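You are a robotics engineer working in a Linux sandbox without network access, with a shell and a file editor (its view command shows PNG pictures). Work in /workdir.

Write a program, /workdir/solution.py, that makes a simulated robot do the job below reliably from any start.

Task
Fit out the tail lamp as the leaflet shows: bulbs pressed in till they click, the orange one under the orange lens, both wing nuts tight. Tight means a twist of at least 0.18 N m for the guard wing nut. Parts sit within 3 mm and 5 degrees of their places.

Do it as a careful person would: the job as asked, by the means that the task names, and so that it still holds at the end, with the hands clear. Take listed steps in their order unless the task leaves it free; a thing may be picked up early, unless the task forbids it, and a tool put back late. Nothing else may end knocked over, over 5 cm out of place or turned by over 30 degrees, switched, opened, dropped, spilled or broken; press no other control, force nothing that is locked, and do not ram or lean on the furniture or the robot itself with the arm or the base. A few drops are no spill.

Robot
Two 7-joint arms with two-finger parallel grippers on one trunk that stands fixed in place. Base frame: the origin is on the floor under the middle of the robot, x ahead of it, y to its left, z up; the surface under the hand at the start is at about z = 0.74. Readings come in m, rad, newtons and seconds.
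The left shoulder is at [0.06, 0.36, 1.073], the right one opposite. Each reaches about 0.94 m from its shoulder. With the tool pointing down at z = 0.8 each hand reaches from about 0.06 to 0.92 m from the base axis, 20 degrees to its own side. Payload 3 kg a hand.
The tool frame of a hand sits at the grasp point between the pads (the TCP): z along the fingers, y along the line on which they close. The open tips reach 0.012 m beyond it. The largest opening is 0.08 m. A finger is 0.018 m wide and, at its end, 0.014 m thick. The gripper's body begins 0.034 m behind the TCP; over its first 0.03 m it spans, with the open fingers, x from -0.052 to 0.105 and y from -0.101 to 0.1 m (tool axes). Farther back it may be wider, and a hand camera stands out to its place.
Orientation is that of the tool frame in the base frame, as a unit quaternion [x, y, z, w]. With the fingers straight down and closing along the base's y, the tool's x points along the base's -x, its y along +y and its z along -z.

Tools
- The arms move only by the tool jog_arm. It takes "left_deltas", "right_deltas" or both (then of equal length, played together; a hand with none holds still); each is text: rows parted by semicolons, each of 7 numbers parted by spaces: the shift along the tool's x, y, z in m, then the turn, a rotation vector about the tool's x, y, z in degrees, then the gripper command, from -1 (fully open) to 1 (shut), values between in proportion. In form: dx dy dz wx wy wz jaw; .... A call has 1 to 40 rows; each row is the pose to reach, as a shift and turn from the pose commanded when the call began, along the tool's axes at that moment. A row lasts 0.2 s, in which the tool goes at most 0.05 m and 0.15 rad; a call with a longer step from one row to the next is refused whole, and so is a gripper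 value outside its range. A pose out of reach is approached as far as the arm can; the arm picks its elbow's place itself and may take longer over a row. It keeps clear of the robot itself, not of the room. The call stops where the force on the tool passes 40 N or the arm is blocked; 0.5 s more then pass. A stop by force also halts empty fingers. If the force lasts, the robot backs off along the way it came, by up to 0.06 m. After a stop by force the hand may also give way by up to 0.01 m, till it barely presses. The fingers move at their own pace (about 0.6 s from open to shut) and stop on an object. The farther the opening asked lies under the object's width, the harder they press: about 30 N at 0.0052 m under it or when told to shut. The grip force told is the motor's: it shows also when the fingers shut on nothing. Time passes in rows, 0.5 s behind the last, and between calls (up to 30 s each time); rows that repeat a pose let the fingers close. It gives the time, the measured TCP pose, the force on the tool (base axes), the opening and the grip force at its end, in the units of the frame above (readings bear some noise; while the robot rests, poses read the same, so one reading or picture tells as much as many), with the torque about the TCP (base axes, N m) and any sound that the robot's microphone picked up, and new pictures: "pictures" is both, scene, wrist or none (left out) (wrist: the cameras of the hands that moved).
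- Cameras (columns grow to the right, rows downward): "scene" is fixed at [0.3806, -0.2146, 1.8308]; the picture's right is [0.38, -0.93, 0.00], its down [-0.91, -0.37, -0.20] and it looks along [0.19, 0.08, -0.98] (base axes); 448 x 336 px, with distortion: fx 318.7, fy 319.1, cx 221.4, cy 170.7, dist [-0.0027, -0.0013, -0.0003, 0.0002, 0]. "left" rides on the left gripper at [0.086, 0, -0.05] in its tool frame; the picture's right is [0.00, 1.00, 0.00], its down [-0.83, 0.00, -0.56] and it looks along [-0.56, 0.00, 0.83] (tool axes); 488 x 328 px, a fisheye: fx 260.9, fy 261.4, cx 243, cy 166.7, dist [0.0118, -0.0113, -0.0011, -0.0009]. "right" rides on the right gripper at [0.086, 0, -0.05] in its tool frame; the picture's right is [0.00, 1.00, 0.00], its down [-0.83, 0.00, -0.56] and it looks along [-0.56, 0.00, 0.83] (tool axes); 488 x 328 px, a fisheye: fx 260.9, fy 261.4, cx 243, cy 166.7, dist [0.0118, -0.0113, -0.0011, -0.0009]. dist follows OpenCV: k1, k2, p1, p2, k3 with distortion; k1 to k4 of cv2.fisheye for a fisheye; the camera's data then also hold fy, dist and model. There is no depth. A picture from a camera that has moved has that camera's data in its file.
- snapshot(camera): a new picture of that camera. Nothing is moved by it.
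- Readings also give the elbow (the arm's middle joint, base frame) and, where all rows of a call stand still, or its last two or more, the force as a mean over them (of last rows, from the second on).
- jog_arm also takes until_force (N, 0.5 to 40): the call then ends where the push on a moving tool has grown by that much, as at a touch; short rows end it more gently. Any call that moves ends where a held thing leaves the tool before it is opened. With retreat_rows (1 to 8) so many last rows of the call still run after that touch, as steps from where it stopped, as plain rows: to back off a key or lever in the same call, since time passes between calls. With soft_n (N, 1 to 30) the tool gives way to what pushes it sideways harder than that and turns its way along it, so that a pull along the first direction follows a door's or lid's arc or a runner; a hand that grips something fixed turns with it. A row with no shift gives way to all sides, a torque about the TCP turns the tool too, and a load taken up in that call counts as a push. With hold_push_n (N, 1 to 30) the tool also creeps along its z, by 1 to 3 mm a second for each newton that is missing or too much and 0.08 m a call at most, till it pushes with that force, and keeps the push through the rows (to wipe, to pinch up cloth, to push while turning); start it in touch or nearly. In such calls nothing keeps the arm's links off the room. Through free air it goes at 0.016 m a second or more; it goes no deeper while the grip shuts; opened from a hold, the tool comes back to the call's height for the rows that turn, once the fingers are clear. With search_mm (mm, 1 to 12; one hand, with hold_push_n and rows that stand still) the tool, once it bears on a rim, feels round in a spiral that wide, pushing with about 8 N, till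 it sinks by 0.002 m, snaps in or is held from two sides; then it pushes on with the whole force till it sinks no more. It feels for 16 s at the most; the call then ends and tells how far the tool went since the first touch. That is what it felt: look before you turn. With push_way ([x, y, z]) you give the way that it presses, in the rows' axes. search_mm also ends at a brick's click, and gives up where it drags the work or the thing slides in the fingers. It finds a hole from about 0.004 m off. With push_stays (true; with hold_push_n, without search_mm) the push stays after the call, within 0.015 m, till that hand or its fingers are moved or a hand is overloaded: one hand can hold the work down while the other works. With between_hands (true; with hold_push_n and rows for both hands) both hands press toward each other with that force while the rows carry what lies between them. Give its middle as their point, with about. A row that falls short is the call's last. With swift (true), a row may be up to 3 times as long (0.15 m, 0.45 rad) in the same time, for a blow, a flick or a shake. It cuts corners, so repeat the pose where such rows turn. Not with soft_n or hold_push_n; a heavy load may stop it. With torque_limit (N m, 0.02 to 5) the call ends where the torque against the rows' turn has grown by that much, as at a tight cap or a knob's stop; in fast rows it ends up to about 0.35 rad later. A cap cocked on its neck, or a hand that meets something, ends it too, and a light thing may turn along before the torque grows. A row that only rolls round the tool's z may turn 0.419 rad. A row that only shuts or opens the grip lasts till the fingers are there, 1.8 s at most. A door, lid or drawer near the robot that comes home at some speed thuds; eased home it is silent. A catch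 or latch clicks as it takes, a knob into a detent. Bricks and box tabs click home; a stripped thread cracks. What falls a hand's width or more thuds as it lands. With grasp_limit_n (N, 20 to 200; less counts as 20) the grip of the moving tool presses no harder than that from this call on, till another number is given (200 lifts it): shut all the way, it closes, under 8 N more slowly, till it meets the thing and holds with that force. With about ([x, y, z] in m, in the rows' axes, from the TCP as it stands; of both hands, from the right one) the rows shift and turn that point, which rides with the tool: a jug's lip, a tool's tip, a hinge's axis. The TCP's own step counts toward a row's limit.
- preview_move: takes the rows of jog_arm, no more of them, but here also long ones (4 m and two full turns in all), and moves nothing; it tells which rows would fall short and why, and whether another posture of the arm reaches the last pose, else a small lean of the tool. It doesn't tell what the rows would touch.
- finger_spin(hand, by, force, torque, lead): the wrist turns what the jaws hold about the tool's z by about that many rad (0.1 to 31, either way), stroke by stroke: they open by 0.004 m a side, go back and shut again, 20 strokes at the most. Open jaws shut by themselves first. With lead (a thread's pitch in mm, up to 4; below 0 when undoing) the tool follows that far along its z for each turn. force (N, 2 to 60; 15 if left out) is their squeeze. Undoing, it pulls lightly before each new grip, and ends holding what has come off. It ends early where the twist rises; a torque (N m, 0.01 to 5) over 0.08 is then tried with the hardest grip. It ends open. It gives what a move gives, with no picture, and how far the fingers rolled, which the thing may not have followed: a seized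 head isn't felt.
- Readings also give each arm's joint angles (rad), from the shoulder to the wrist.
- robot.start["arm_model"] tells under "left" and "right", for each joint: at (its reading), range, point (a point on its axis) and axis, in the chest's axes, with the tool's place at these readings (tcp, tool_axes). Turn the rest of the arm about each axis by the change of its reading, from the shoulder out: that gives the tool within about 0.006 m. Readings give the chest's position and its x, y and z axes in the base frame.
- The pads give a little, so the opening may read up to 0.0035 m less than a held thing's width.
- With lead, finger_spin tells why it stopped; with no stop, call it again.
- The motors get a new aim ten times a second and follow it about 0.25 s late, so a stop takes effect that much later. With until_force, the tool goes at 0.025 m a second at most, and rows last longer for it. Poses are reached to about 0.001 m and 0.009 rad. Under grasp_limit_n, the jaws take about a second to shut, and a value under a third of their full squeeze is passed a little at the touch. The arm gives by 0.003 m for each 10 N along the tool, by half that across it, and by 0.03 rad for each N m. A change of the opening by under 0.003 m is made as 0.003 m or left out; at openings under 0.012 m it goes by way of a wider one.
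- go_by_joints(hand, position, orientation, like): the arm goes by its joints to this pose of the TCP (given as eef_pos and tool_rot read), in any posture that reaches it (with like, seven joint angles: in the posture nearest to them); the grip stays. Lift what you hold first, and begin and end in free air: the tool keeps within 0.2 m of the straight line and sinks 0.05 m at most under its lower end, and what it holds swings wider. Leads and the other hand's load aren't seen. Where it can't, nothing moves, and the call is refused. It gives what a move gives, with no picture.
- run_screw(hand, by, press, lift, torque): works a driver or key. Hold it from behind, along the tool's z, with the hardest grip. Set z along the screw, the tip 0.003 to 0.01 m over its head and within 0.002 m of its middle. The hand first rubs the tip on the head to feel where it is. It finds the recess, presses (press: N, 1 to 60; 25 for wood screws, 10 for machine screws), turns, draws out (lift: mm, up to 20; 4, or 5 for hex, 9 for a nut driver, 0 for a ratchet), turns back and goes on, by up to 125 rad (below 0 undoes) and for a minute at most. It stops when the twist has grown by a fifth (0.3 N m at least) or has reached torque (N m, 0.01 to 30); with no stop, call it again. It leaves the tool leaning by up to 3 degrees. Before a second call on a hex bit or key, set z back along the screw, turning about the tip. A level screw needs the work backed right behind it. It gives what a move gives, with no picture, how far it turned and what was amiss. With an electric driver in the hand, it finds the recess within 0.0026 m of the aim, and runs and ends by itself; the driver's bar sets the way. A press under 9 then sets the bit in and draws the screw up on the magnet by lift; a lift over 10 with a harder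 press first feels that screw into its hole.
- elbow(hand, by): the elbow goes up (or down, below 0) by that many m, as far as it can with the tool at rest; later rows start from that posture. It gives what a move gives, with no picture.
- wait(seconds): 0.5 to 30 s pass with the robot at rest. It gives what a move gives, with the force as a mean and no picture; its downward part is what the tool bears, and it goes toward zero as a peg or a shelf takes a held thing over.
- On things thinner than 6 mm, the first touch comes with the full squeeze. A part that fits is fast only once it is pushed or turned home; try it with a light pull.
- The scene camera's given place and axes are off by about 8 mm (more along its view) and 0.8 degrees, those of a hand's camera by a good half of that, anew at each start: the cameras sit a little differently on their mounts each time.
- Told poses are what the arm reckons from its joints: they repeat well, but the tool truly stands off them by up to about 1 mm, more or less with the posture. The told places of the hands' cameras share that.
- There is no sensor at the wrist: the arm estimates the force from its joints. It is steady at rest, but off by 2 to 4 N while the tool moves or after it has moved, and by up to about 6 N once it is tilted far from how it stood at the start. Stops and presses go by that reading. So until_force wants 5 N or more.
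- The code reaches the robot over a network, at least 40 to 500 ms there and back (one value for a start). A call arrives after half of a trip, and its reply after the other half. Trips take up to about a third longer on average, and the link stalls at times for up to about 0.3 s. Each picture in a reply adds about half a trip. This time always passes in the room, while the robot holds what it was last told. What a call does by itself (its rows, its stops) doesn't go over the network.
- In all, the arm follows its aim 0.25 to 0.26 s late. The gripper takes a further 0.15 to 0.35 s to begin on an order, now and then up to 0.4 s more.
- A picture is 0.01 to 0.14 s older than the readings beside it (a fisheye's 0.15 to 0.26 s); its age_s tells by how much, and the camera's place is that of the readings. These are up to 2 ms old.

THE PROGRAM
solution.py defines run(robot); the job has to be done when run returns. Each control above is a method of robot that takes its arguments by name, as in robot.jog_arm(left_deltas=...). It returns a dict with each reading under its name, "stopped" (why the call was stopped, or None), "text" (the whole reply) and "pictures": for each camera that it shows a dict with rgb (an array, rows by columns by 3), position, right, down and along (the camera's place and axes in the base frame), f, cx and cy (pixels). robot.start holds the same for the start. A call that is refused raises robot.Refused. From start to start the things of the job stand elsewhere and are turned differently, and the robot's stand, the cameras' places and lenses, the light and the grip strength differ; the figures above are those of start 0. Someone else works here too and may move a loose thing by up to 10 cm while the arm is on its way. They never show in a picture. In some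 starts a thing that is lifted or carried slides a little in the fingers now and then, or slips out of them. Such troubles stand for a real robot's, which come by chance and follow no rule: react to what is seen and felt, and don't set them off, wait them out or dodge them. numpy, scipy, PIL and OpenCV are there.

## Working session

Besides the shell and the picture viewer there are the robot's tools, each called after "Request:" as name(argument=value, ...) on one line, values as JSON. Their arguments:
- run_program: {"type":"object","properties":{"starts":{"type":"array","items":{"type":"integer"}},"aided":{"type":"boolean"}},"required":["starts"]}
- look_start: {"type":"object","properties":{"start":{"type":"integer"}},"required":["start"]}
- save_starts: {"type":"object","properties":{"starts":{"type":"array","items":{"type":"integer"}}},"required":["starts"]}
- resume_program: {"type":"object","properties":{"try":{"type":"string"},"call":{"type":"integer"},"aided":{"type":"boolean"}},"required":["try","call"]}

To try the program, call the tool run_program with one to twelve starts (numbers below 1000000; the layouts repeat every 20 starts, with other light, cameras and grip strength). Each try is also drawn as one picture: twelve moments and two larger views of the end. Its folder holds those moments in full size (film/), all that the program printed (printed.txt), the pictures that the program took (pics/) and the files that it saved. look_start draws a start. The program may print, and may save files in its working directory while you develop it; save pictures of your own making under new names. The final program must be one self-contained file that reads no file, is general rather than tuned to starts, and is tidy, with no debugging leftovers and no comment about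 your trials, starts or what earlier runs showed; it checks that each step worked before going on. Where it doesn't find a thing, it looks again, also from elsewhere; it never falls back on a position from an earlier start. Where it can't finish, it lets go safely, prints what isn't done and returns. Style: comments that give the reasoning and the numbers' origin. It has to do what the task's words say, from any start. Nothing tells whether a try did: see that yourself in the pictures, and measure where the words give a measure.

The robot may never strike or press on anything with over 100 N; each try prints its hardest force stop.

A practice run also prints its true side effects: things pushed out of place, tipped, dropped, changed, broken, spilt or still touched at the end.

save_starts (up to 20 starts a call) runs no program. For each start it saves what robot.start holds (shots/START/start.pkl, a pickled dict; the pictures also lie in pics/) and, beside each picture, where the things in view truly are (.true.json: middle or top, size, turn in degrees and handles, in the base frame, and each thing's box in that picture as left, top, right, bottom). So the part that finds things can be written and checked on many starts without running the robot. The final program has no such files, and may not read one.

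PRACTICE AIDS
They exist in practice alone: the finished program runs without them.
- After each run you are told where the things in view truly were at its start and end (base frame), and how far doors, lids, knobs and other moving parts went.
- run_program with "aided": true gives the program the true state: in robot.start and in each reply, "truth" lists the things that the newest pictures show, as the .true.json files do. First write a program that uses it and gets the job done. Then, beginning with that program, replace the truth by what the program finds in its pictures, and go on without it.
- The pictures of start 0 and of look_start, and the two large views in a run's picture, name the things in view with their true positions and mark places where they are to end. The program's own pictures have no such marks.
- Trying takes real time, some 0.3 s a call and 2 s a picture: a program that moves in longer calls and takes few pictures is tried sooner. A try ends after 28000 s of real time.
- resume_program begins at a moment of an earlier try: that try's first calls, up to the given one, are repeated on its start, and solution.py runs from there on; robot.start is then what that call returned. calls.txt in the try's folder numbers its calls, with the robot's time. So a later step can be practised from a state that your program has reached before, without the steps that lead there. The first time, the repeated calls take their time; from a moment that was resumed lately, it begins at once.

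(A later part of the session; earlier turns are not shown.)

Request:
run_program(starts=[2,3,4,6,7,9,10,11,16,17,18,19], aided=true)

```text
start 2: the program ran to its end; ended at 136 s after 82 calls; force stops 0; side effects: none; picture: runs/018_start2/film.png
truly, at the start (base frame, m): lamp guard middle [0.77, 0.02, 0.771], turned -90.0 degrees; reflector bowl middle [0.478, -0.295, 0.758], turned -82.0 degrees; orange lens middle [0.665, -0.03, 0.767], turned -90.0 degrees; reflector bowl middle [0.558, -0.388, 0.761], turned 36.0 degrees; red lens middle [0.672, 0.198, 0.767], turned -6.0 degrees; reflector bowl middle [0.666, -0.258, 0.763], turned 179.0 degrees; red lens middle [0.677, -0.132, 0.767], turned -90.0 degrees; reflector bowl middle [0.715, -0.37, 0.763], turned 41.0 degrees; white lens middle [0.665, 0.07, 0.767], turned -90.0 degrees; orange bulb middle [0.461, 0.359, 0.75], turned 98.0 degrees; clear bulb middle [0.583, 0.369, 0.762], turned -66.0 degrees; clear bulb middle [0.474, 0.167, 0.75], turned 151.0 degrees; clear bulb middle [0.441, 0.295, 0.75], turned -98.0 degrees; guard wing nut middle [0.654, 0.41, 0.759], turned -30.0 degrees; guard wing nut middle [0.715, 0.374, 0.759], turned 171.0 degrees; tail lamp housing middle [0.549, 0.026, 0.782], turned -90.0 degrees
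truly, at the end (base frame, m): lamp guard middle [0.77, 0.02, 0.771], turned -90.0 degrees; reflector bowl middle [0.478, -0.295, 0.758], turned -82.0 degrees; orange lens middle [0.665, -0.03, 0.767], turned -90.0 degrees; reflector bowl middle [0.558, -0.388, 0.761], turned 36.0 degrees; red lens middle [0.672, 0.198, 0.767], turned -6.0 degrees; reflector bowl middle [0.666, -0.258, 0.763], turned 179.0 degrees; red lens middle [0.677, -0.132, 0.767], turned -90.0 degrees; reflector bowl middle [0.715, -0.37, 0.763], turned 41.0 degrees; white lens middle [0.665, 0.07, 0.767], turned -90.0 degrees; clear bulb middle [0.583, 0.369, 0.762], turned -66.0 degrees; guard wing nut middle [0.654, 0.41, 0.759], turned -30.0 degrees; guard wing nut middle [0.715, 0.374, 0.759], turned 171.0 degrees
row [0.552  0.014  0.7736] 0
left [ 5.7  0.3  0.5 -6.7  2.  -2. ] [0.5538 0.0208 0.7736] 0.09
  move left  0.0022
right [ 3.   0.9  7.8 -8.8  2.8  2.4] [0.5533 0.0196 0.7736] -0.07
refused 0.01 0 0 0 0 20 -1 row 1 steps farther than a row can; nothing moved
refused 0 0 0.01 0 0 -20 -1 row 1 steps farther than a row can; nothing moved
ok 0 0 0 1 0 20 -1
real 128 robot 133.6 02:14:05

start 3: the program ran to its end; ended at 115 s after 82 calls; force stops 0; side effects: none; picture: runs/018_start3/film.png
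truly, at the start (base frame, m): lamp guard middle [0.77, -0.03, 0.771], turned -90.0 degrees; reflector bowl middle [0.545, -0.28, 0.763], turned -90.0 degrees; orange lens middle [0.665, -0.08, 0.767], turned -90.0 degrees; reflector bowl middle [0.514, -0.362, 0.763], turned 28.0 degrees; red lens middle [0.658, 0.142, 0.767], turned -19.0 degrees; reflector bowl middle [0.668, -0.263, 0.763], turned -159.0 degrees; red lens middle [0.665, -0.18, 0.767], turned -90.0 degrees; reflector bowl middle [0.725, -0.354, 0.763], turned -141.0 degrees; white lens middle [0.665, 0.02, 0.767], turned -90.0 degrees; orange bulb middle [0.466, 0.219, 0.75], turned -162.0 degrees; clear bulb middle [0.449, 0.075, 0.75], turned -50.0 degrees; clear bulb middle [0.587, 0.337, 0.762], turned -95.0 degrees; clear bulb middle [0.46, 0.312, 0.75], turned 148.0 degrees; guard wing nut middle [0.644, 0.355, 0.759], turned 163.0 degrees; guard wing nut middle [0.707, 0.284, 0.759], turned 44.0 degrees; tail lamp housing middle [0.549, -0.024, 0.782], turned -90.0 degrees
truly, at the end (base frame, m): lamp guard middle [0.77, -0.03, 0.771], turned -90.0 degrees; reflector bowl middle [0.545, -0.28, 0.763], turned -90.0 degrees; orange lens middle [0.665, -0.08, 0.767], turned -90.0 degrees; reflector bowl middle [0.514, -0.362, 0.763], turned 28.0 degrees; red lens middle [0.658, 0.142, 0.767], turned -19.0 degrees; reflector bowl middle [0.668, -0.263, 0.763], turned -159.0 degrees; red lens middle [0.665, -0.18, 0.767], turned -90.0 degrees; reflector bowl middle [0.725, -0.354, 0.763], turned -141.0 degrees; white lens middle [0.665, 0.02, 0.767], turned -90.0 degrees; orange bulb middle [0.466, 0.219, 0.75], turned -162.0 degrees; clear bulb middle [0.449, 0.075, 0.75], turned -50.0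 degrees; clear bulb middle [0.587, 0.337, 0.762], turned -95.0 degrees; clear bulb middle [0.46, 0.312, 0.75], turned 148.0 degrees; guard wing nut middle [0.644, 0.355, 0.759], turned 163.0 degrees; guard wing nut middle [0.707, 0.284, 0.759], turned 44.0 degrees; folded red t-shirt middle [0.573, 0.743, 0.769], turned -89.0 degrees
row [ 0.548  -0.028   0.7736] 0
left [-0.9  5.6 -3.  -0.2 -1.8  5.1] [ 0.5525 -0.0291  0.7736] -0.09
right [-2.8 -0.4 -2.6 -3.7  0.8  0.1] [ 0.5525 -0.0284  0.7736] 0.16
refused 0.01 0 0 0 0 20 -1 row 1 steps farther than a row can; nothing moved
refused 0 0 0.01 0 0 -20 -1 row 1 steps farther than a row can; nothing moved
ok 0 0 0 1 0 20 -1
real 117 robot 113.4 02:13:54

start 4: the program ran to its end; ended at 112 s after 82 calls; force stops 0; side effects: none; picture: runs/018_start4/film.png
truly, at the start (base frame, m): lamp guard middle [0.77, -0.08, 0.771], turned -90.0 degrees; reflector bowl middle [0.462, -0.345, 0.751], turned -36.0 degrees; orange lens middle [0.646, -0.127, 0.767], turned 90.0 degrees; reflector bowl middle [0.584, -0.335, 0.763], turned 155.0 degrees; red lens middle [0.664, 0.099, 0.767], turned 71.0 degrees; reflector bowl middle [0.754, -0.379, 0.763], turned -44.0 degrees; red lens middle [0.665, -0.23, 0.767], turned -90.0 degrees; reflector bowl middle [0.637, -0.466, 0.763], turned 18.0 degrees; white lens middle [0.665, -0.03, 0.767], turned -90.0 degrees; orange bulb middle [0.597, 0.283, 0.762], turned -140.0 degrees; clear bulb middle [0.45, 0.072, 0.75], turned -49.0 degrees; clear bulb middle [0.459, -0.092, 0.75], turned -130.0 degrees; clear bulb middle [0.445, 0.032, 0.75], turned -82.0 degrees; guard wing nut middle [0.727, 0.31, 0.759], turned 103.0 degrees; guard wing nut middle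 [0.758, 0.18, 0.759], turned 174.0 degrees; tail lamp housing middle [0.549, -0.074, 0.782], turned -90.0 degrees
truly, at the end (base frame, m): lamp guard middle [0.77, -0.08, 0.771], turned -90.0 degrees; reflector bowl middle [0.462, -0.345, 0.751], turned -36.0 degrees; orange lens middle [0.646, -0.127, 0.767], turned 90.0 degrees; reflector bowl middle [0.584, -0.335, 0.763], turned 155.0 degrees; red lens middle [0.664, 0.099, 0.767], turned 71.0 degrees; reflector bowl middle [0.754, -0.379, 0.763], turned -44.0 degrees; red lens middle [0.665, -0.23, 0.767], turned -90.0 degrees; reflector bowl middle [0.637, -0.466, 0.763], turned 18.0 degrees; white lens middle [0.665, -0.03, 0.767], turned -90.0 degrees; orange bulb middle [0.597, 0.283, 0.762], turned -140.0 degrees; clear bulb middle [0.45, 0.072, 0.75], turned -49.0 degrees; clear bulb middle [0.459, -0.092, 0.75], turned -130.0 degrees; clear bulb middle [0.445, 0.032, 0.75], turned -82.0 degrees; guard wing nut middle [0.727, 0.31, 0.759], turned 103.0 degrees; guard wing nut middle [0.758, 0.18, 0.759], turned 174.0 degrees; folded red t-shirt middle [0.573, 0.693, 0.769], turned -89.0 degrees
row [ 0.548  -0.08    0.7736] 0
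left [ 6.8  1.4 -2.4 -9.9 -9.  -5.7] [ 0.5535 -0.0794  0.7736] -0.09
  move left  0.0025
  move right  0.0022
right [ 2.7  0.4 -5.9  8.7 -0.8 -0.9] [ 0.5531 -0.0806  0.7736] -0.13
refused 0.01 0 0 0 0 20 -1 row 1 steps farther than a row can; nothing moved
refused 0 0 0.01 0 0 -20 -1 row 1 steps farther than a row can; nothing moved
ok 0 0 0 1 0 20 -1
real 117 robot 111.2 02:13:54

start 6: the program ran to its end; ended at 128 s after 82 calls; force stops 0; side effects: none; picture: runs/018_start6/film.png
truly, at the start (base frame, m): lamp guard middle [0.82, 0.02, 0.771], turned -90.0 degrees; reflector bowl middle [0.564, -0.237, 0.763], turned -5.0 degrees; orange lens middle [0.715, -0.03, 0.767], turned -90.0 degrees; reflector bowl middle [0.57, -0.342, 0.763], turned 167.0 degrees; red lens middle [0.715, 0.17, 0.767], turned -90.0 degrees; reflector bowl middle [0.784, -0.292, 0.763], turned -42.0 degrees; red lens middle [0.715, -0.13, 0.767], turned -90.0 degrees; reflector bowl middle [0.67, -0.308, 0.763], turned 35.0 degrees; white lens middle [0.715, 0.07, 0.767], turned -90.0 degrees; orange bulb middle [0.493, 0.349, 0.75], turned 116.0 degrees; clear bulb middle [0.619, 0.292, 0.762], turned 129.0 degrees; clear bulb middle [0.503, 0.2, 0.75], turned -7.0 degrees; clear bulb middle [0.586, 0.385, 0.762], turned -159.0 degrees; guard wing nut middle [0.69, 0.279, 0.759], turned -11.0 degrees; guard wing nut middle [0.69, 0.366, 0.759], turned 87.0 degrees; tail lamp housing middle [0.599, 0.026, 0.782], turned -90.0 degrees
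truly, at the end (base frame, m): lamp guard middle [0.82, 0.02, 0.771], turned -90.0 degrees; reflector bowl middle [0.564, -0.237, 0.763], turned -5.0 degrees; orange lens middle [0.715, -0.03, 0.767], turned -90.0 degrees; reflector bowl middle [0.57, -0.342, 0.763], turned 167.0 degrees; red lens middle [0.715, 0.17, 0.767], turned -90.0 degrees; reflector bowl middle [0.74, -0.212, 0.763], turned -34.0 degrees; red lens middle [0.715, -0.13, 0.767], turned -90.0 degrees; reflector bowl middle [0.67, -0.308, 0.763], turned 35.0 degrees; white lens middle [0.715, 0.07, 0.767], turned -90.0 degrees; orange bulb middle [0.493, 0.349, 0.75], turned 116.0 degrees; clear bulb middle [0.619, 0.292, 0.762], turned 129.0 degrees; clear bulb middle [0.503, 0.2, 0.75], turned -7.0 degrees; clear bulb middle [0.586, 0.385, 0.762], turned -159.0 degrees; guard wing nut middle [0.69, 0.279, 0.759], turned -11.0 degrees; guard wing nut middle [0.69, 0.366, 0.759], turned 87.0 degrees
row [0.612  0.022  0.7736] 0
left [ 0.3 -7.6  4.3  1.1 -4.1 -3.8] [0.6026 0.0202 0.7736] -0.07
right [  4.4  -6.2  -9.2 -10.4   4.6  -4.6] [0.6024 0.0201 0.7736] 0.2
refused 0.01 0 0 0 0 20 -1 row 1 steps farther than a row can; nothing moved
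refused 0 0 0.01 0 0 -20 -1 row 1 steps farther than a row can; nothing moved
ok 0 0 0 1 0 20 -1
real 129 robot 126.5 02:14:33

start 7: the program ran to its end; ended at 118 s after 82 calls; force stops 0; side effects: none; picture: runs/018_start7/film.png
truly, at the start (base frame, m): lamp guard middle [0.82, 0.02, 0.771], turned -90.0 degrees; reflector bowl middle [0.505, -0.362, 0.751], turned -14.0 degrees; orange lens middle [0.715, -0.03, 0.767], turned -90.0 degrees; reflector bowl middle [0.594, -0.344, 0.763], turned -134.0 degrees; red lens middle [0.714, 0.183, 0.767], turned -27.0 degrees; reflector bowl middle [0.822, -0.22, 0.763], turned 65.0 degrees; red lens middle [0.715, -0.13, 0.767], turned -90.0 degrees; reflector bowl middle [0.775, -0.339, 0.763], turned -116.0 degrees; white lens middle [0.715, 0.07, 0.767], turned -90.0 degrees; orange bulb middle [0.548, 0.326, 0.762], turned 162.0 degrees; clear bulb middle [0.449, 0.347, 0.75], turned -161.0 degrees; clear bulb middle [0.515, 0.261, 0.75], turned -21.0 degrees; clear bulb middle [0.642, 0.387, 0.762], turned 115.0 degrees; guard wing nut middle [0.767, 0.365, 0.759], turned -3.0 degrees; guard wing nut middle [0.727, 0.315, 0.759], turned 11.0 degrees; tail lamp housing middle [0.599, 0.026, 0.782], turned -90.0 degrees
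truly, at the end (base frame, m): lamp guard middle [0.82, 0.02, 0.771], turned -90.0 degrees; reflector bowl middle [0.505, -0.362, 0.751], turned -14.0 degrees; orange lens middle [0.715, -0.03, 0.767], turned -90.0 degrees; reflector bowl middle [0.594, -0.344, 0.763], turned -134.0 degrees; red lens middle [0.714, 0.183, 0.767], turned -27.0 degrees; reflector bowl middle [0.822, -0.22, 0.763], turned 65.0 degrees; red lens middle [0.715, -0.13, 0.767], turned -90.0 degrees; reflector bowl middle [0.775, -0.339, 0.763], turned -116.0 degrees; white lens middle [0.715, 0.07, 0.767], turned -90.0 degrees; orange bulb middle [0.548, 0.326, 0.762], turned 162.0 degrees; clear bulb middle [0.449, 0.347, 0.75], turned -161.0 degrees; clear bulb middle [0.515, 0.261, 0.75], turned -21.0 degrees; clear bulb middle [0.642, 0.387, 0.762], turned 115.0 degrees; guard wing nut middle [0.767, 0.365, 0.759], turned -3.0 degrees; guard wing nut middle [0.727, 0.315, 0.759], turned 11.0 degrees
row [0.606  0.02   0.7736] 0
left [-0.  -1.9  7.  -1.4  1.3 -3.1] [0.6037 0.0205 0.7736] -0.18
  move right  0.0025
right [ -0.2   6.1 -15.7   0.   -3.2   5.6] [0.6036 0.0205 0.7736] -0.12
  move right  0.0023
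refused 0.01 0 0 0 0 20 -1 row 1 steps farther than a row can; nothing moved
refused 0 0 0.01 0 0 -20 -1 row 1 steps farther than a row can; nothing moved
ok 0 0 0 1 0 20 -1
real 115 robot 117.2 02:14:46

start 9: the program ran to its end; ended at 106 s after 82 calls; force stops 0; side effects: none; picture: runs/018_start9/film.png
truly, at the start (base frame, m): lamp guard middle [0.82, -0.08, 0.771], turned -90.0 degrees; reflector bowl middle [0.595, -0.33, 0.763], turned -90.0 degrees; orange lens middle [0.715, -0.13, 0.767], turned -90.0 degrees; reflector bowl middle [0.51, -0.357, 0.751], turned 34.0 degrees; red lens middle [0.715, 0.07, 0.767], turned -90.0 degrees; reflector bowl middle [0.733, -0.325, 0.763], turned -62.0 degrees; red lens middle [0.715, -0.23, 0.767], turned -90.0 degrees; reflector bowl middle [0.659, -0.44, 0.763], turned 49.0 degrees; white lens middle [0.715, -0.03, 0.767], turned -90.0 degrees; orange bulb middle [0.631, 0.296, 0.762], turned -156.0 degrees; clear bulb middle [0.498, 0.159, 0.75], turned -143.0 degrees; clear bulb middle [0.621, 0.22, 0.762], turned 166.0 degrees; clear bulb middle [0.493, 0.208, 0.75], turned 169.0 degrees; guard wing nut middle [0.776, 0.328, 0.75], turned -68.0 degrees; guard wing nut middle [0.713, 0.273, 0.759], turned 134.0 degrees; tail lamp housing middle [0.599, -0.074, 0.782], turned -90.0 degrees
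truly, at the end (base frame, m): lamp guard middle [0.82, -0.08, 0.771], turned -90.0 degrees; reflector bowl middle [0.595, -0.33, 0.763], turned -90.0 degrees; orange lens middle [0.715, -0.13, 0.767], turned -90.0 degrees; reflector bowl middle [0.51, -0.357, 0.751], turned 34.0 degrees; red lens middle [0.715, 0.07, 0.767], turned -90.0 degrees; reflector bowl middle [0.733, -0.325, 0.763], turned -62.0 degrees; red lens middle [0.715, -0.23, 0.767], turned -90.0 degrees; reflector bowl middle [0.659, -0.44, 0.763], turned 49.0 degrees; white lens middle [0.715, -0.03, 0.767], turned -90.0 degrees; orange bulb middle [0.631, 0.296, 0.762], turned -156.0 degrees; clear bulb middle [0.498, 0.159, 0.75], turned -143.0 degrees; clear bulb middle [0.621, 0.22, 0.762], turned 166.0 degrees; clear bulb middle [0.493, 0.208, 0.75], turned 169.0 degrees; guard wing nut middle [0.776, 0.328, 0.75], turned -68.0 degrees; guard wing nut middle [0.713, 0.273, 0.759], turned 134.0 degrees; tail lamp housing middle [0.599, -0.074, 0.782], turned -90.0 degrees
row [ 0.604  -0.086   0.7736] 0
left [ 3.5  1.2 -4.   4.8  7.3  9.1] [ 0.6027 -0.0799  0.7736] -0.17
right [ 1.7  2.  -9.2 -4.  -1.3  7.1] [ 0.6027 -0.0792  0.7736] 0.0
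refused 0.01 0 0 0 0 20 -1 row 1 steps farther than a row can; nothing moved
refused 0 0 0.01 0 0 -20 -1 row 1 steps farther than a row can; nothing moved
ok 0 0 0 1 0 20 -1
real 111 robot 104.9 02:13:49

start 10: the program ran to its end; ended at 130 s after 82 calls; force stops 0; side effects: none; picture: runs/018_start10/film.png
truly, at the start (base frame, m): lamp guard middle [0.82, -0.03, 0.771], turned -90.0 degrees; reflector bowl middle [0.493, -0.286, 0.751], turned 47.0 degrees; orange lens middle [0.715, -0.08, 0.767], turned -90.0 degrees; reflector bowl middle [0.595, -0.404, 0.763], turned 22.0 degrees; red lens middle [0.705, 0.134, 0.767], turned -6.0 degrees; reflector bowl middle [0.829, -0.275, 0.763], turned -19.0 degrees; red lens middle [0.711, -0.168, 0.767], turned 12.0 degrees; reflector bowl middle [0.748, -0.378, 0.763], turned -20.0 degrees; white lens middle [0.725, 0.034, 0.767], turned 163.0 degrees; orange bulb middle [0.653, 0.194, 0.762], turned -76.0 degrees; clear bulb middle [0.635, 0.318, 0.762], turned 161.0 degrees; clear bulb middle [0.535, 0.312, 0.757], turned 152.0 degrees; clear bulb middle [0.529, 0.226, 0.75], turned -76.0 degrees; guard wing nut middle [0.785, 0.208, 0.759], turned -50.0 degrees; guard wing nut middle [0.678, 0.348, 0.759], turned -116.0 degrees; tail lamp housing middle [0.599, -0.024, 0.782], turned -90.0 degrees
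truly, at the end (base frame, m): lamp guard middle [0.82, -0.03, 0.771], turned -90.0 degrees; reflector bowl middle [0.493, -0.286, 0.751], turned 47.0 degrees; orange lens middle [0.715, -0.08, 0.767], turned -90.0 degrees; reflector bowl middle [0.595, -0.404, 0.763], turned 22.0 degrees; red lens middle [0.705, 0.134, 0.767], turned -6.0 degrees; reflector bowl middle [0.829, -0.275, 0.763], turned -19.0 degrees; red lens middle [0.711, -0.168, 0.767], turned 12.0 degrees; reflector bowl middle [0.748, -0.378, 0.763], turned -20.0 degrees; white lens middle [0.725, 0.034, 0.767], turned 163.0 degrees; orange bulb middle [0.653, 0.194, 0.762], turned -76.0 degrees; clear bulb middle [0.635, 0.318, 0.762], turned 161.0 degrees; clear bulb middle [0.535, 0.312, 0.757], turned 152.0 degrees; clear bulb middle [0.529, 0.226, 0.75], turned -76.0 degrees; guard wing nut middle [0.785, 0.208, 0.759], turned -50.0 degrees; guard wing nut middle [0.678, 0.348, 0.759], turned -116.0 degrees; folded red t-shirt middle [0.623, 0.743, 0.769], turned -89.0 degrees
row [ 0.606  -0.03    0.7736] 0
left [-0.8 -2.4 -0.4  2.9  2.   2. ] [ 0.6021 -0.0294  0.7736] -0.06
right [-1.   5.   3.4 -2.6  0.4 11.5] [ 0.6031 -0.0289  0.7736] -0.08
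refused 0.01 0 0 0 0 20 -1 row 1 steps farther than a row can; nothing moved
refused 0 0 0.01 0 0 -20 -1 row 1 steps farther than a row can; nothing moved
ok 0 0 0 1 0 20 -1
real 126 robot 128.1 02:14:30

start 11: the program ran to its end; ended at 109 s after 82 calls; force stops 0; side effects: none; picture: runs/018_start11/film.png
truly, at the start (base frame, m): lamp guard middle [0.82, -0.03, 0.771], turned -90.0 degrees; reflector bowl middle [0.504, -0.402, 0.751], turned 152.0 degrees; orange lens middle [0.707, -0.064, 0.767], turned 92.0 degrees; reflector bowl middle [0.598, -0.419, 0.763], turned -143.0 degrees; red lens middle [0.72, 0.158, 0.767], turned -73.0 degrees; reflector bowl middle [0.765, -0.313, 0.763], turned 115.0 degrees; red lens middle [0.715, -0.18, 0.767], turned -90.0 degrees; reflector bowl middle [0.685, -0.368, 0.763], turned -90.0 degrees; white lens middle [0.715, 0.02, 0.767], turned -90.0 degrees; orange bulb middle [0.565, 0.342, 0.762], turned -108.0 degrees; clear bulb middle [0.516, 0.225, 0.75], turned -99.0 degrees; clear bulb middle [0.615, 0.358, 0.762], turned -3.0 degrees; clear bulb middle [0.507, 0.277, 0.75], turned 153.0 degrees; guard wing nut middle [0.815, 0.261, 0.759], turned -151.0 degrees; guard wing nut middle [0.69, 0.272, 0.759], turned -25.0 degrees; tail lamp housing middle [0.599, -0.024, 0.782], turned -90.0 degrees
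truly, at the end (base frame, m): lamp guard middle [0.82, -0.03, 0.771], turned -90.0 degrees; reflector bowl middle [0.504, -0.402, 0.751], turned 152.0 degrees; orange lens middle [0.707, -0.064, 0.767], turned 92.0 degrees; reflector bowl middle [0.598, -0.419, 0.763], turned -143.0 degrees; red lens middle [0.72, 0.158, 0.767], turned -73.0 degrees; reflector bowl middle [0.765, -0.313, 0.763], turned 115.0 degrees; red lens middle [0.715, -0.18, 0.767], turned -90.0 degrees; reflector bowl middle [0.685, -0.368, 0.763], turned -90.0 degrees; white lens middle [0.715, 0.02, 0.767], turned -90.0 degrees; orange bulb middle [0.565, 0.342, 0.762], turned -108.0 degrees; clear bulb middle [0.516, 0.225, 0.75], turned -99.0 degrees; clear bulb middle [0.615, 0.358, 0.762], turned -3.0 degrees; clear bulb middle [0.507, 0.277, 0.75], turned 153.0 degrees; guard wing nut middle [0.815, 0.261, 0.759], turned -151.0 degrees; guard wing nut middle [0.69, 0.272, 0.759], turned -25.0 degrees; folded red t-shirt middle [0.623, 0.743, 0.769], turned -89.0 degrees
row [ 0.6    -0.03    0.7736] 1
left [ 1.6  4.8 -3.2  3.8 -1.  13.5] [ 0.6035 -0.0286  0.7736] -0.23
right [ 4.9  1.9  6.9 -3.6 -0.7 -9.8] [ 0.6031 -0.0302  0.7736] -0.08
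refused 0.01 0 0 0 0 20 -1 row 1 steps farther than a row can; nothing moved
refused 0 0 0.01 0 0 -20 -1 row 1 steps farther than a row can; nothing moved
ok 0 0 0 1 0 20 -1
real 114 robot 108.0 02:14:17

start 16: the program ran to its end; ended at 108 s after 82 calls; force stops 0; side effects: none; picture: runs/018_start16/film.png
truly, at the start (base frame, m): lamp guard middle [0.77, -0.03, 0.771], turned -90.0 degrees; reflector bowl middle [0.519, -0.28, 0.763], turned -165.0 degrees; orange lens middle [0.665, -0.08, 0.767], turned -90.0 degrees; reflector bowl middle [0.478, -0.421, 0.758], turned 165.0 degrees; red lens middle [0.665, 0.12, 0.767], turned -90.0 degrees; reflector bowl middle [0.635, -0.28, 0.763], turned -90.0 degrees; red lens middle [0.665, -0.18, 0.767], turned -90.0 degrees; reflector bowl middle [0.67, -0.37, 0.763], turned -157.0 degrees; white lens middle [0.665, 0.02, 0.767], turned -90.0 degrees; orange bulb middle [0.458, 0.165, 0.75], turned 54.0 degrees; clear bulb middle [0.535, 0.329, 0.762], turned -94.0 degrees; clear bulb middle [0.574, 0.234, 0.762], turned -26.0 degrees; clear bulb middle [0.478, 0.241, 0.75], turned 120.0 degrees; guard wing nut middle [0.618, 0.379, 0.749], turned -72.0 degrees; guard wing nut middle [0.785, 0.256, 0.759], turned 49.0 degrees; tail lamp housing middle [0.549, -0.024, 0.782], turned -90.0 degrees
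truly, at the end (base frame, m): lamp guard middle [0.77, -0.03, 0.771], turned -90.0 degrees; reflector bowl middle [0.519, -0.28, 0.763], turned -165.0 degrees; orange lens middle [0.665, -0.08, 0.767], turned -90.0 degrees; reflector bowl middle [0.478, -0.421, 0.758], turned 165.0 degrees; red lens middle [0.665, 0.12, 0.767], turned -90.0 degrees; reflector bowl middle [0.635, -0.28, 0.763], turned -90.0 degrees; red lens middle [0.665, -0.18, 0.767], turned -90.0 degrees; reflector bowl middle [0.67, -0.37, 0.763], turned -157.0 degrees; white lens middle [0.665, 0.02, 0.767], turned -90.0 degrees; orange bulb middle [0.458, 0.165, 0.75], turned 54.0 degrees; clear bulb middle [0.535, 0.329, 0.762], turned -94.0 degrees; clear bulb middle [0.574, 0.234, 0.762], turned -26.0 degrees; clear bulb middle [0.478, 0.241, 0.75], turned 120.0 degrees; guard wing nut middle [0.618, 0.379, 0.749], turned -72.0 degrees; guard wing nut middle [0.785, 0.256, 0.759], turned 49.0 degrees; folded red t-shirt middle [0.573, 0.743, 0.769], turned -89.0 degrees
row [ 0.55   -0.026   0.7736] 0
left [-5.5  5.4 -6.   3.5  1.6  6. ] [ 0.5527 -0.0299  0.7736] 0.04
right [-2.2  2.3 -7.6 -1.9  2.6 -1.8] [ 0.5533 -0.0297  0.7736] 0.13
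refused 0.01 0 0 0 0 20 -1 row 1 steps farther than a row can; nothing moved
refused 0 0 0.01 0 0 -20 -1 row 1 steps farther than a row can; nothing moved
ok 0 0 0 1 0 20 -1
real 112 robot 107.0 02:14:41

start 17: the program ran to its end; ended at 114 s after 82 calls; force stops 0; side effects: none; picture: runs/018_start17/film.png
truly, at the start (base frame, m): lamp guard middle [0.87, -0.03, 0.771], turned -90.0 degrees; reflector bowl middle [0.561, -0.296, 0.751], turned 161.0 degrees; orange lens middle [0.765, -0.08, 0.767], turned -90.0 degrees; reflector bowl middle [0.699, -0.435, 0.762], turned -9.0 degrees; red lens middle [0.765, 0.12, 0.767], turned -90.0 degrees; reflector bowl middle [0.848, -0.333, 0.763], turned -71.0 degrees; red lens middle [0.765, -0.18, 0.767], turned -90.0 degrees; reflector bowl middle [0.734, -0.335, 0.763], turned -44.0 degrees; white lens middle [0.765, 0.02, 0.767], turned -90.0 degrees; orange bulb middle [0.63, 0.309, 0.762], turned -92.0 degrees; clear bulb middle [0.666, 0.272, 0.762], turned -45.0 degrees; clear bulb middle [0.536, 0.233, 0.75], turned -16.0 degrees; clear bulb middle [0.667, 0.316, 0.762], turned 163.0 degrees; guard wing nut middle [0.753, 0.273, 0.759], turned 16.0 degrees; guard wing nut middle [0.718, 0.37, 0.758], turned 158.0 degrees; tail lamp housing middle [0.649, -0.024, 0.782], turned -90.0 degrees
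truly, at the end (base frame, m): lamp guard middle [0.87, -0.03, 0.771], turned -90.0 degrees; reflector bowl middle [0.561, -0.296, 0.751], turned 161.0 degrees; orange lens middle [0.765, -0.08, 0.767], turned -90.0 degrees; reflector bowl middle [0.699, -0.435, 0.762], turned -9.0 degrees; red lens middle [0.765, 0.12, 0.767], turned -90.0 degrees; reflector bowl middle [0.848, -0.333, 0.763], turned -71.0 degrees; red lens middle [0.765, -0.18, 0.767], turned -90.0 degrees; reflector bowl middle [0.734, -0.335, 0.763], turned -44.0 degrees; white lens middle [0.765, 0.02, 0.767], turned -90.0 degrees; orange bulb middle [0.63, 0.309, 0.762], turned -92.0 degrees; clear bulb middle [0.666, 0.272, 0.762], turned -45.0 degrees; clear bulb middle [0.536, 0.233, 0.75], turned -16.0 degrees; clear bulb middle [0.667, 0.316, 0.762], turned 163.0 degrees; guard wing nut middle [0.753, 0.273, 0.759], turned 16.0 degrees; guard wing nut middle [0.718, 0.37, 0.758], turned 158.0 degrees
row [ 0.65   -0.03    0.7736] 0
left [ 3.   1.2 -7.3 -0.9 -4.5  0.8] [ 0.6527 -0.0297  0.7736] 0.17
  move right  0.002
right [ 0.5  0.3  6.9 -8.  -5.6  1.4] [ 0.6537 -0.0301  0.7736] -0.14
refused 0.01 0 0 0 0 20 -1 row 1 steps farther than a row can; nothing moved
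refused 0 0 0.01 0 0 -20 -1 row 1 steps farther than a row can; nothing moved
ok 0 0 0 1 0 20 -1
real 113 robot 112.6 02:14:40

start 18: the program ran to its end; ended at 106 s after 82 calls; force stops 0; side effects: none; picture: runs/018_start18/film.png
truly, at the start (base frame, m): lamp guard middle [0.77, -0.03, 0.771], turned -90.0 degrees; reflector bowl middle [0.545, -0.28, 0.763], turned -90.0 degrees; orange lens middle [0.665, -0.08, 0.767], turned -90.0 degrees; reflector bowl middle [0.542, -0.408, 0.763], turned 79.0 degrees; red lens middle [0.665, 0.12, 0.767], turned -90.0 degrees; reflector bowl middle [0.661, -0.293, 0.763], turned 171.0 degrees; red lens middle [0.665, -0.18, 0.767], turned -90.0 degrees; reflector bowl middle [0.715, -0.413, 0.763], turned 24.0 degrees; white lens middle [0.665, 0.02, 0.767], turned -90.0 degrees; orange bulb middle [0.46, -0.014, 0.75], turned -173.0 degrees; clear bulb middle [0.499, 0.282, 0.762], turned 119.0 degrees; clear bulb middle [0.527, 0.249, 0.762], turned 113.0 degrees; clear bulb middle [0.568, 0.332, 0.762], turned -172.0 degrees; guard wing nut middle [0.729, 0.261, 0.759], turned 51.0 degrees; guard wing nut middle [0.775, 0.207, 0.759], turned -56.0 degrees; tail lamp housing middle [0.549, -0.025, 0.782], turned -90.0 degrees
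truly, at the end (base frame, m): lamp guard middle [0.77, -0.03, 0.771], turned -90.0 degrees; reflector bowl middle [0.545, -0.28, 0.763], turned -90.0 degrees; orange lens middle [0.665, -0.08, 0.767], turned -90.0 degrees; reflector bowl middle [0.542, -0.408, 0.763], turned 79.0 degrees; red lens middle [0.665, 0.12, 0.767], turned -90.0 degrees; reflector bowl middle [0.661, -0.293, 0.763], turned 171.0 degrees; red lens middle [0.665, -0.18, 0.767], turned -90.0 degrees; reflector bowl middle [0.715, -0.413, 0.763], turned 24.0 degrees; white lens middle [0.665, 0.02, 0.767], turned -90.0 degrees; orange bulb middle [0.46, -0.014, 0.75], turned -173.0 degrees; clear bulb middle [0.499, 0.282, 0.762], turned 119.0 degrees; clear bulb middle [0.527, 0.249, 0.762], turned 113.0 degrees; clear bulb middle [0.568, 0.332, 0.762], turned -172.0 degrees; guard wing nut middle [0.729, 0.261, 0.759], turned 51.0 degrees; guard wing nut middle [0.775, 0.207, 0.759], turned -56.0 degrees
row [ 0.554  -0.028   0.7736] 0
left [-2.4  1.1  3.2  7.7  0.1  5.6] [ 0.5537 -0.029   0.7736] -0.09
  move left  0.0023
right [3.6 3.7 4.5 1.7 8.5 3.8] [ 0.5533 -0.0304  0.7736] -0.22
refused 0.01 0 0 0 0 20 -1 row 1 steps farther than a row can; nothing moved
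refused 0 0 0.01 0 0 -20 -1 row 1 steps farther than a row can; nothing moved
ok 0 0 0 1 0 20 -1
real 108 robot 105.5 02:14:38

start 19: the program ran to its end; ended at 140 s after 82 calls; force stops 0; side effects: none; picture: runs/018_start19/film.png
truly, at the start (base frame, m): lamp guard middle [0.77, -0.13, 0.771], turned -90.0 degrees; reflector bowl middle [0.46, -0.462, 0.751], turned -69.0 degrees; orange lens middle [0.665, -0.18, 0.767], turned -90.0 degrees; reflector bowl middle [0.545, -0.468, 0.763], turned -90.0 degrees; red lens middle [0.672, 0.051, 0.767], turned 3.0 degrees; reflector bowl middle [0.635, -0.38, 0.763], turned -90.0 degrees; red lens middle [0.657, -0.296, 0.767], turned 90.0 degrees; reflector bowl middle [0.634, -0.495, 0.763], turned -73.0 degrees; white lens middle [0.665, -0.08, 0.767], turned -90.0 degrees; orange bulb middle [0.57, 0.113, 0.762], turned -176.0 degrees; clear bulb middle [0.454, 0.19, 0.75], turned 54.0 degrees; clear bulb middle [0.591, 0.263, 0.762], turned 121.0 degrees; clear bulb middle [0.453, 0.06, 0.75], turned 9.0 degrees; guard wing nut middle [0.735, 0.135, 0.759], turned -2.0 degrees; guard wing nut middle [0.659, 0.257, 0.759], turned 40.0 degrees; tail lamp housing middle [0.549, -0.124, 0.782], turned -90.0 degrees
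truly, at the end (base frame, m): lamp guard middle [0.77, -0.13, 0.771], turned -90.0 degrees; reflector bowl middle [0.46, -0.462, 0.751], turned -69.0 degrees; orange lens middle [0.665, -0.18, 0.767], turned -90.0 degrees; reflector bowl middle [0.545, -0.468, 0.763], turned -90.0 degrees; red lens middle [0.672, 0.051, 0.767], turned 3.0 degrees; reflector bowl middle [0.635, -0.38, 0.763], turned -90.0 degrees; red lens middle [0.657, -0.296, 0.767], turned 90.0 degrees; reflector bowl middle [0.634, -0.495, 0.763], turned -73.0 degrees; white lens middle [0.665, -0.08, 0.767], turned -90.0 degrees; orange bulb middle [0.57, 0.113, 0.762], turned -176.0 degrees; clear bulb middle [0.454, 0.19, 0.75], turned 54.0 degrees; clear bulb middle [0.591, 0.263, 0.762], turned 121.0 degrees; clear bulb middle [0.453, 0.06, 0.75], turned 9.0 degrees; guard wing nut middle [0.735, 0.135, 0.759], turned -2.0 degrees; guard wing nut middle [0.659, 0.257, 0.759], turned 40.0 degrees; tail lamp housing middle [0.549, -0.124, 0.782], turned -90.0 degrees
row [ 0.55   -0.13    0.7736] 1
left [-0.3  1.   9.7 -6.9 -6.8 11.2] [ 0.5535 -0.129   0.7736] 0.04
right [ 2.2  3.2 -4.6 -8.7  3.5 -4.8] [ 0.5527 -0.1297  0.7736] 0.14
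refused 0.01 0 0 0 0 20 -1 row 1 steps farther than a row can; nothing moved
refused 0 0 0.01 0 0 -20 -1 row 1 steps farther than a row can; nothing moved
ok 0 0 0 1 0 20 -1
real 132 robot 137.5 02:14:36
```

```bash
cd /workdir && ls && ls src dev && cat src/a_base.py src/b_view.py
```

```text
cal0.py
crops.py
dev
fix0.pkl
lp.py
m0.py
m1.py
m2.py
m3.py
m4.py
mont.py
pics
runs
shots
solution.py
src
start0
t1.py
t2.py
truth.py
v
dev:
base0.py
base1.py
cam0.py
collect.py
ld.py

src:
a_base.py
b_view.py
c_hand.py
d_lamp.py
"""Fit out the tail lamp in the leaflet's order: bulbs, reflector bowls, lenses, guard, wing nuts."""
from dataclasses import dataclass, field

import cv2
import numpy as np
from scipy.optimize import least_squares, minimize
from scipy.spatial.transform import Rotation

# ------------------------------------------------------------------------------------------------
# Geometry. Lengths are in metres and angles in degrees.
# ------------------------------------------------------------------------------------------------

MM = 0.001
X, Y, Z = np.eye(3)
DOWN = np.diag([-1.0, 1.0, -1.0])  # fingers straight down, camera on the robot's side


def unit(v):
    return np.asarray(v, float) / max(np.linalg.norm(v), 1e-12)


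def turn(axis, degrees):
    return Rotation.from_rotvec(np.radians(degrees) * unit(axis)).as_matrix()


def way(degrees):
    """The level direction with this bearing."""
    return turn(Z, degrees)[:, 0]


def bearing(v):
    return np.degrees(np.arctan2(v[1], v[0]))


def angle_between(a, b):
    return np.degrees(np.arccos(np.clip(unit(a) @ unit(b), -1, 1)))


def wrap(degrees, period=360):
    return (degrees + period / 2) % period - period / 2


def frame(x, z):
    """The axes whose z is as given and whose x lies nearest to the one given."""
    z = unit(z)
    x = unit(x - z * (x @ z))
    return np.column_stack([x, np.cross(z, x), z])


def tool(yaw, lean=0.0, toward=0.0):
    """DOWN turned by yaw, then leant so that the fingers point that far toward a bearing."""
    return turn(way(toward - 90), lean) @ turn(Z, yaw) @ DOWN


def level_distance(a, b):
    return np.hypot(a[0] - b[0], a[1] - b[1])


def at_height(point, z):
    return np.array([point[0], point[1], z])


class Trouble(Exception):
    """One attempt at a step went wrong; the step looks again and may be tried anew."""


# ------------------------------------------------------------------------------------------------
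# Pictures
# ------------------------------------------------------------------------------------------------

CAMERA_AT = np.array([0.086, 0.0, -0.05])  # place and line of sight of a hand camera, tool axes
CAMERA_ALONG = np.array([-0.5625, 0.0, 0.8268])


class View:
    """A fisheye picture, with the camera's place corrected by `mount` (shift, then turn)."""

    def __init__(self, picture, mount, tcp, axes, width):
        self.rgb = picture["rgb"].astype(np.float32)
        self.focal = np.array([picture["f"], picture["fy"]])
        self.centre = np.array([picture["cx"], picture["cy"]])
        self.bend = np.append(picture["dist"][::-1], 1.0)
        self.told_place = np.array(picture["position"], float)
        told = np.column_stack([picture["right"], picture["down"], picture["along"]])
        self.told_axes = Rotation.from_matrix(told).as_matrix()
        self.tcp, self.tool_axes, self.width = tcp, axes, width
        self.set_mount(mount)

    def set_mount(self, mount):
        self.place = self.told_place + self.told_axes @ mount[:3]
        self.axes = self.told_axes @ Rotation.from_rotvec(mount[3:]).as_matrix()

    def pixels(self, points):
        q = (np.asarray(points) - self.place) @ self.axes
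        off_axis = np.hypot(q[..., 0], q[..., 1]) + 1e-12
        theta = np.arctan2(off_axis, q[..., 2])
        bent = theta * np.polyval(self.bend, np.minimum(theta * theta, 1.7))
        return q[..., :2] * (bent / off_axis)[..., None] * self.focal + self.centre

    def rays(self, pixels):
        m = (np.asarray(pixels, float) - self.centre) / self.focal
        bent = np.hypot(m[..., 0], m[..., 1]) + 1e-12
        theta = bent
        for _ in range(5):
            theta = bent / np.polyval(self.bend, theta * theta)
        across = m * (np.sin(theta) / bent)[..., None]
        return np.concatenate([across, np.cos(theta)[..., None]], -1) @ self.axes.T

    def on_level(self, pixels, z):
        rays = self.rays(pixels)
        return self.place + rays * ((z - self.place[2]) / rays[..., 2])[..., None]

    def sample(self, image, points):
        """The image's values at a 2-D array of points in space; 0 outside the picture."""
        uv = self.pixels(points).astype(np.float32)
        return cv2.remap(image, uv[..., 0], uv[..., 1], cv2.INTER_LINEAR)


def grid(centre, half_x, half_y, step):
    """A level lattice of points: rows run along x and columns along y."""
    gx, gy = np.meshgrid(np.arange(-half_x, half_x + 1e-9, step),
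                         np.arange(-half_y, half_y + 1e-9, step), indexing="ij")
    return np.stack([gx, gy, 0 * gx], -1) + centre
```

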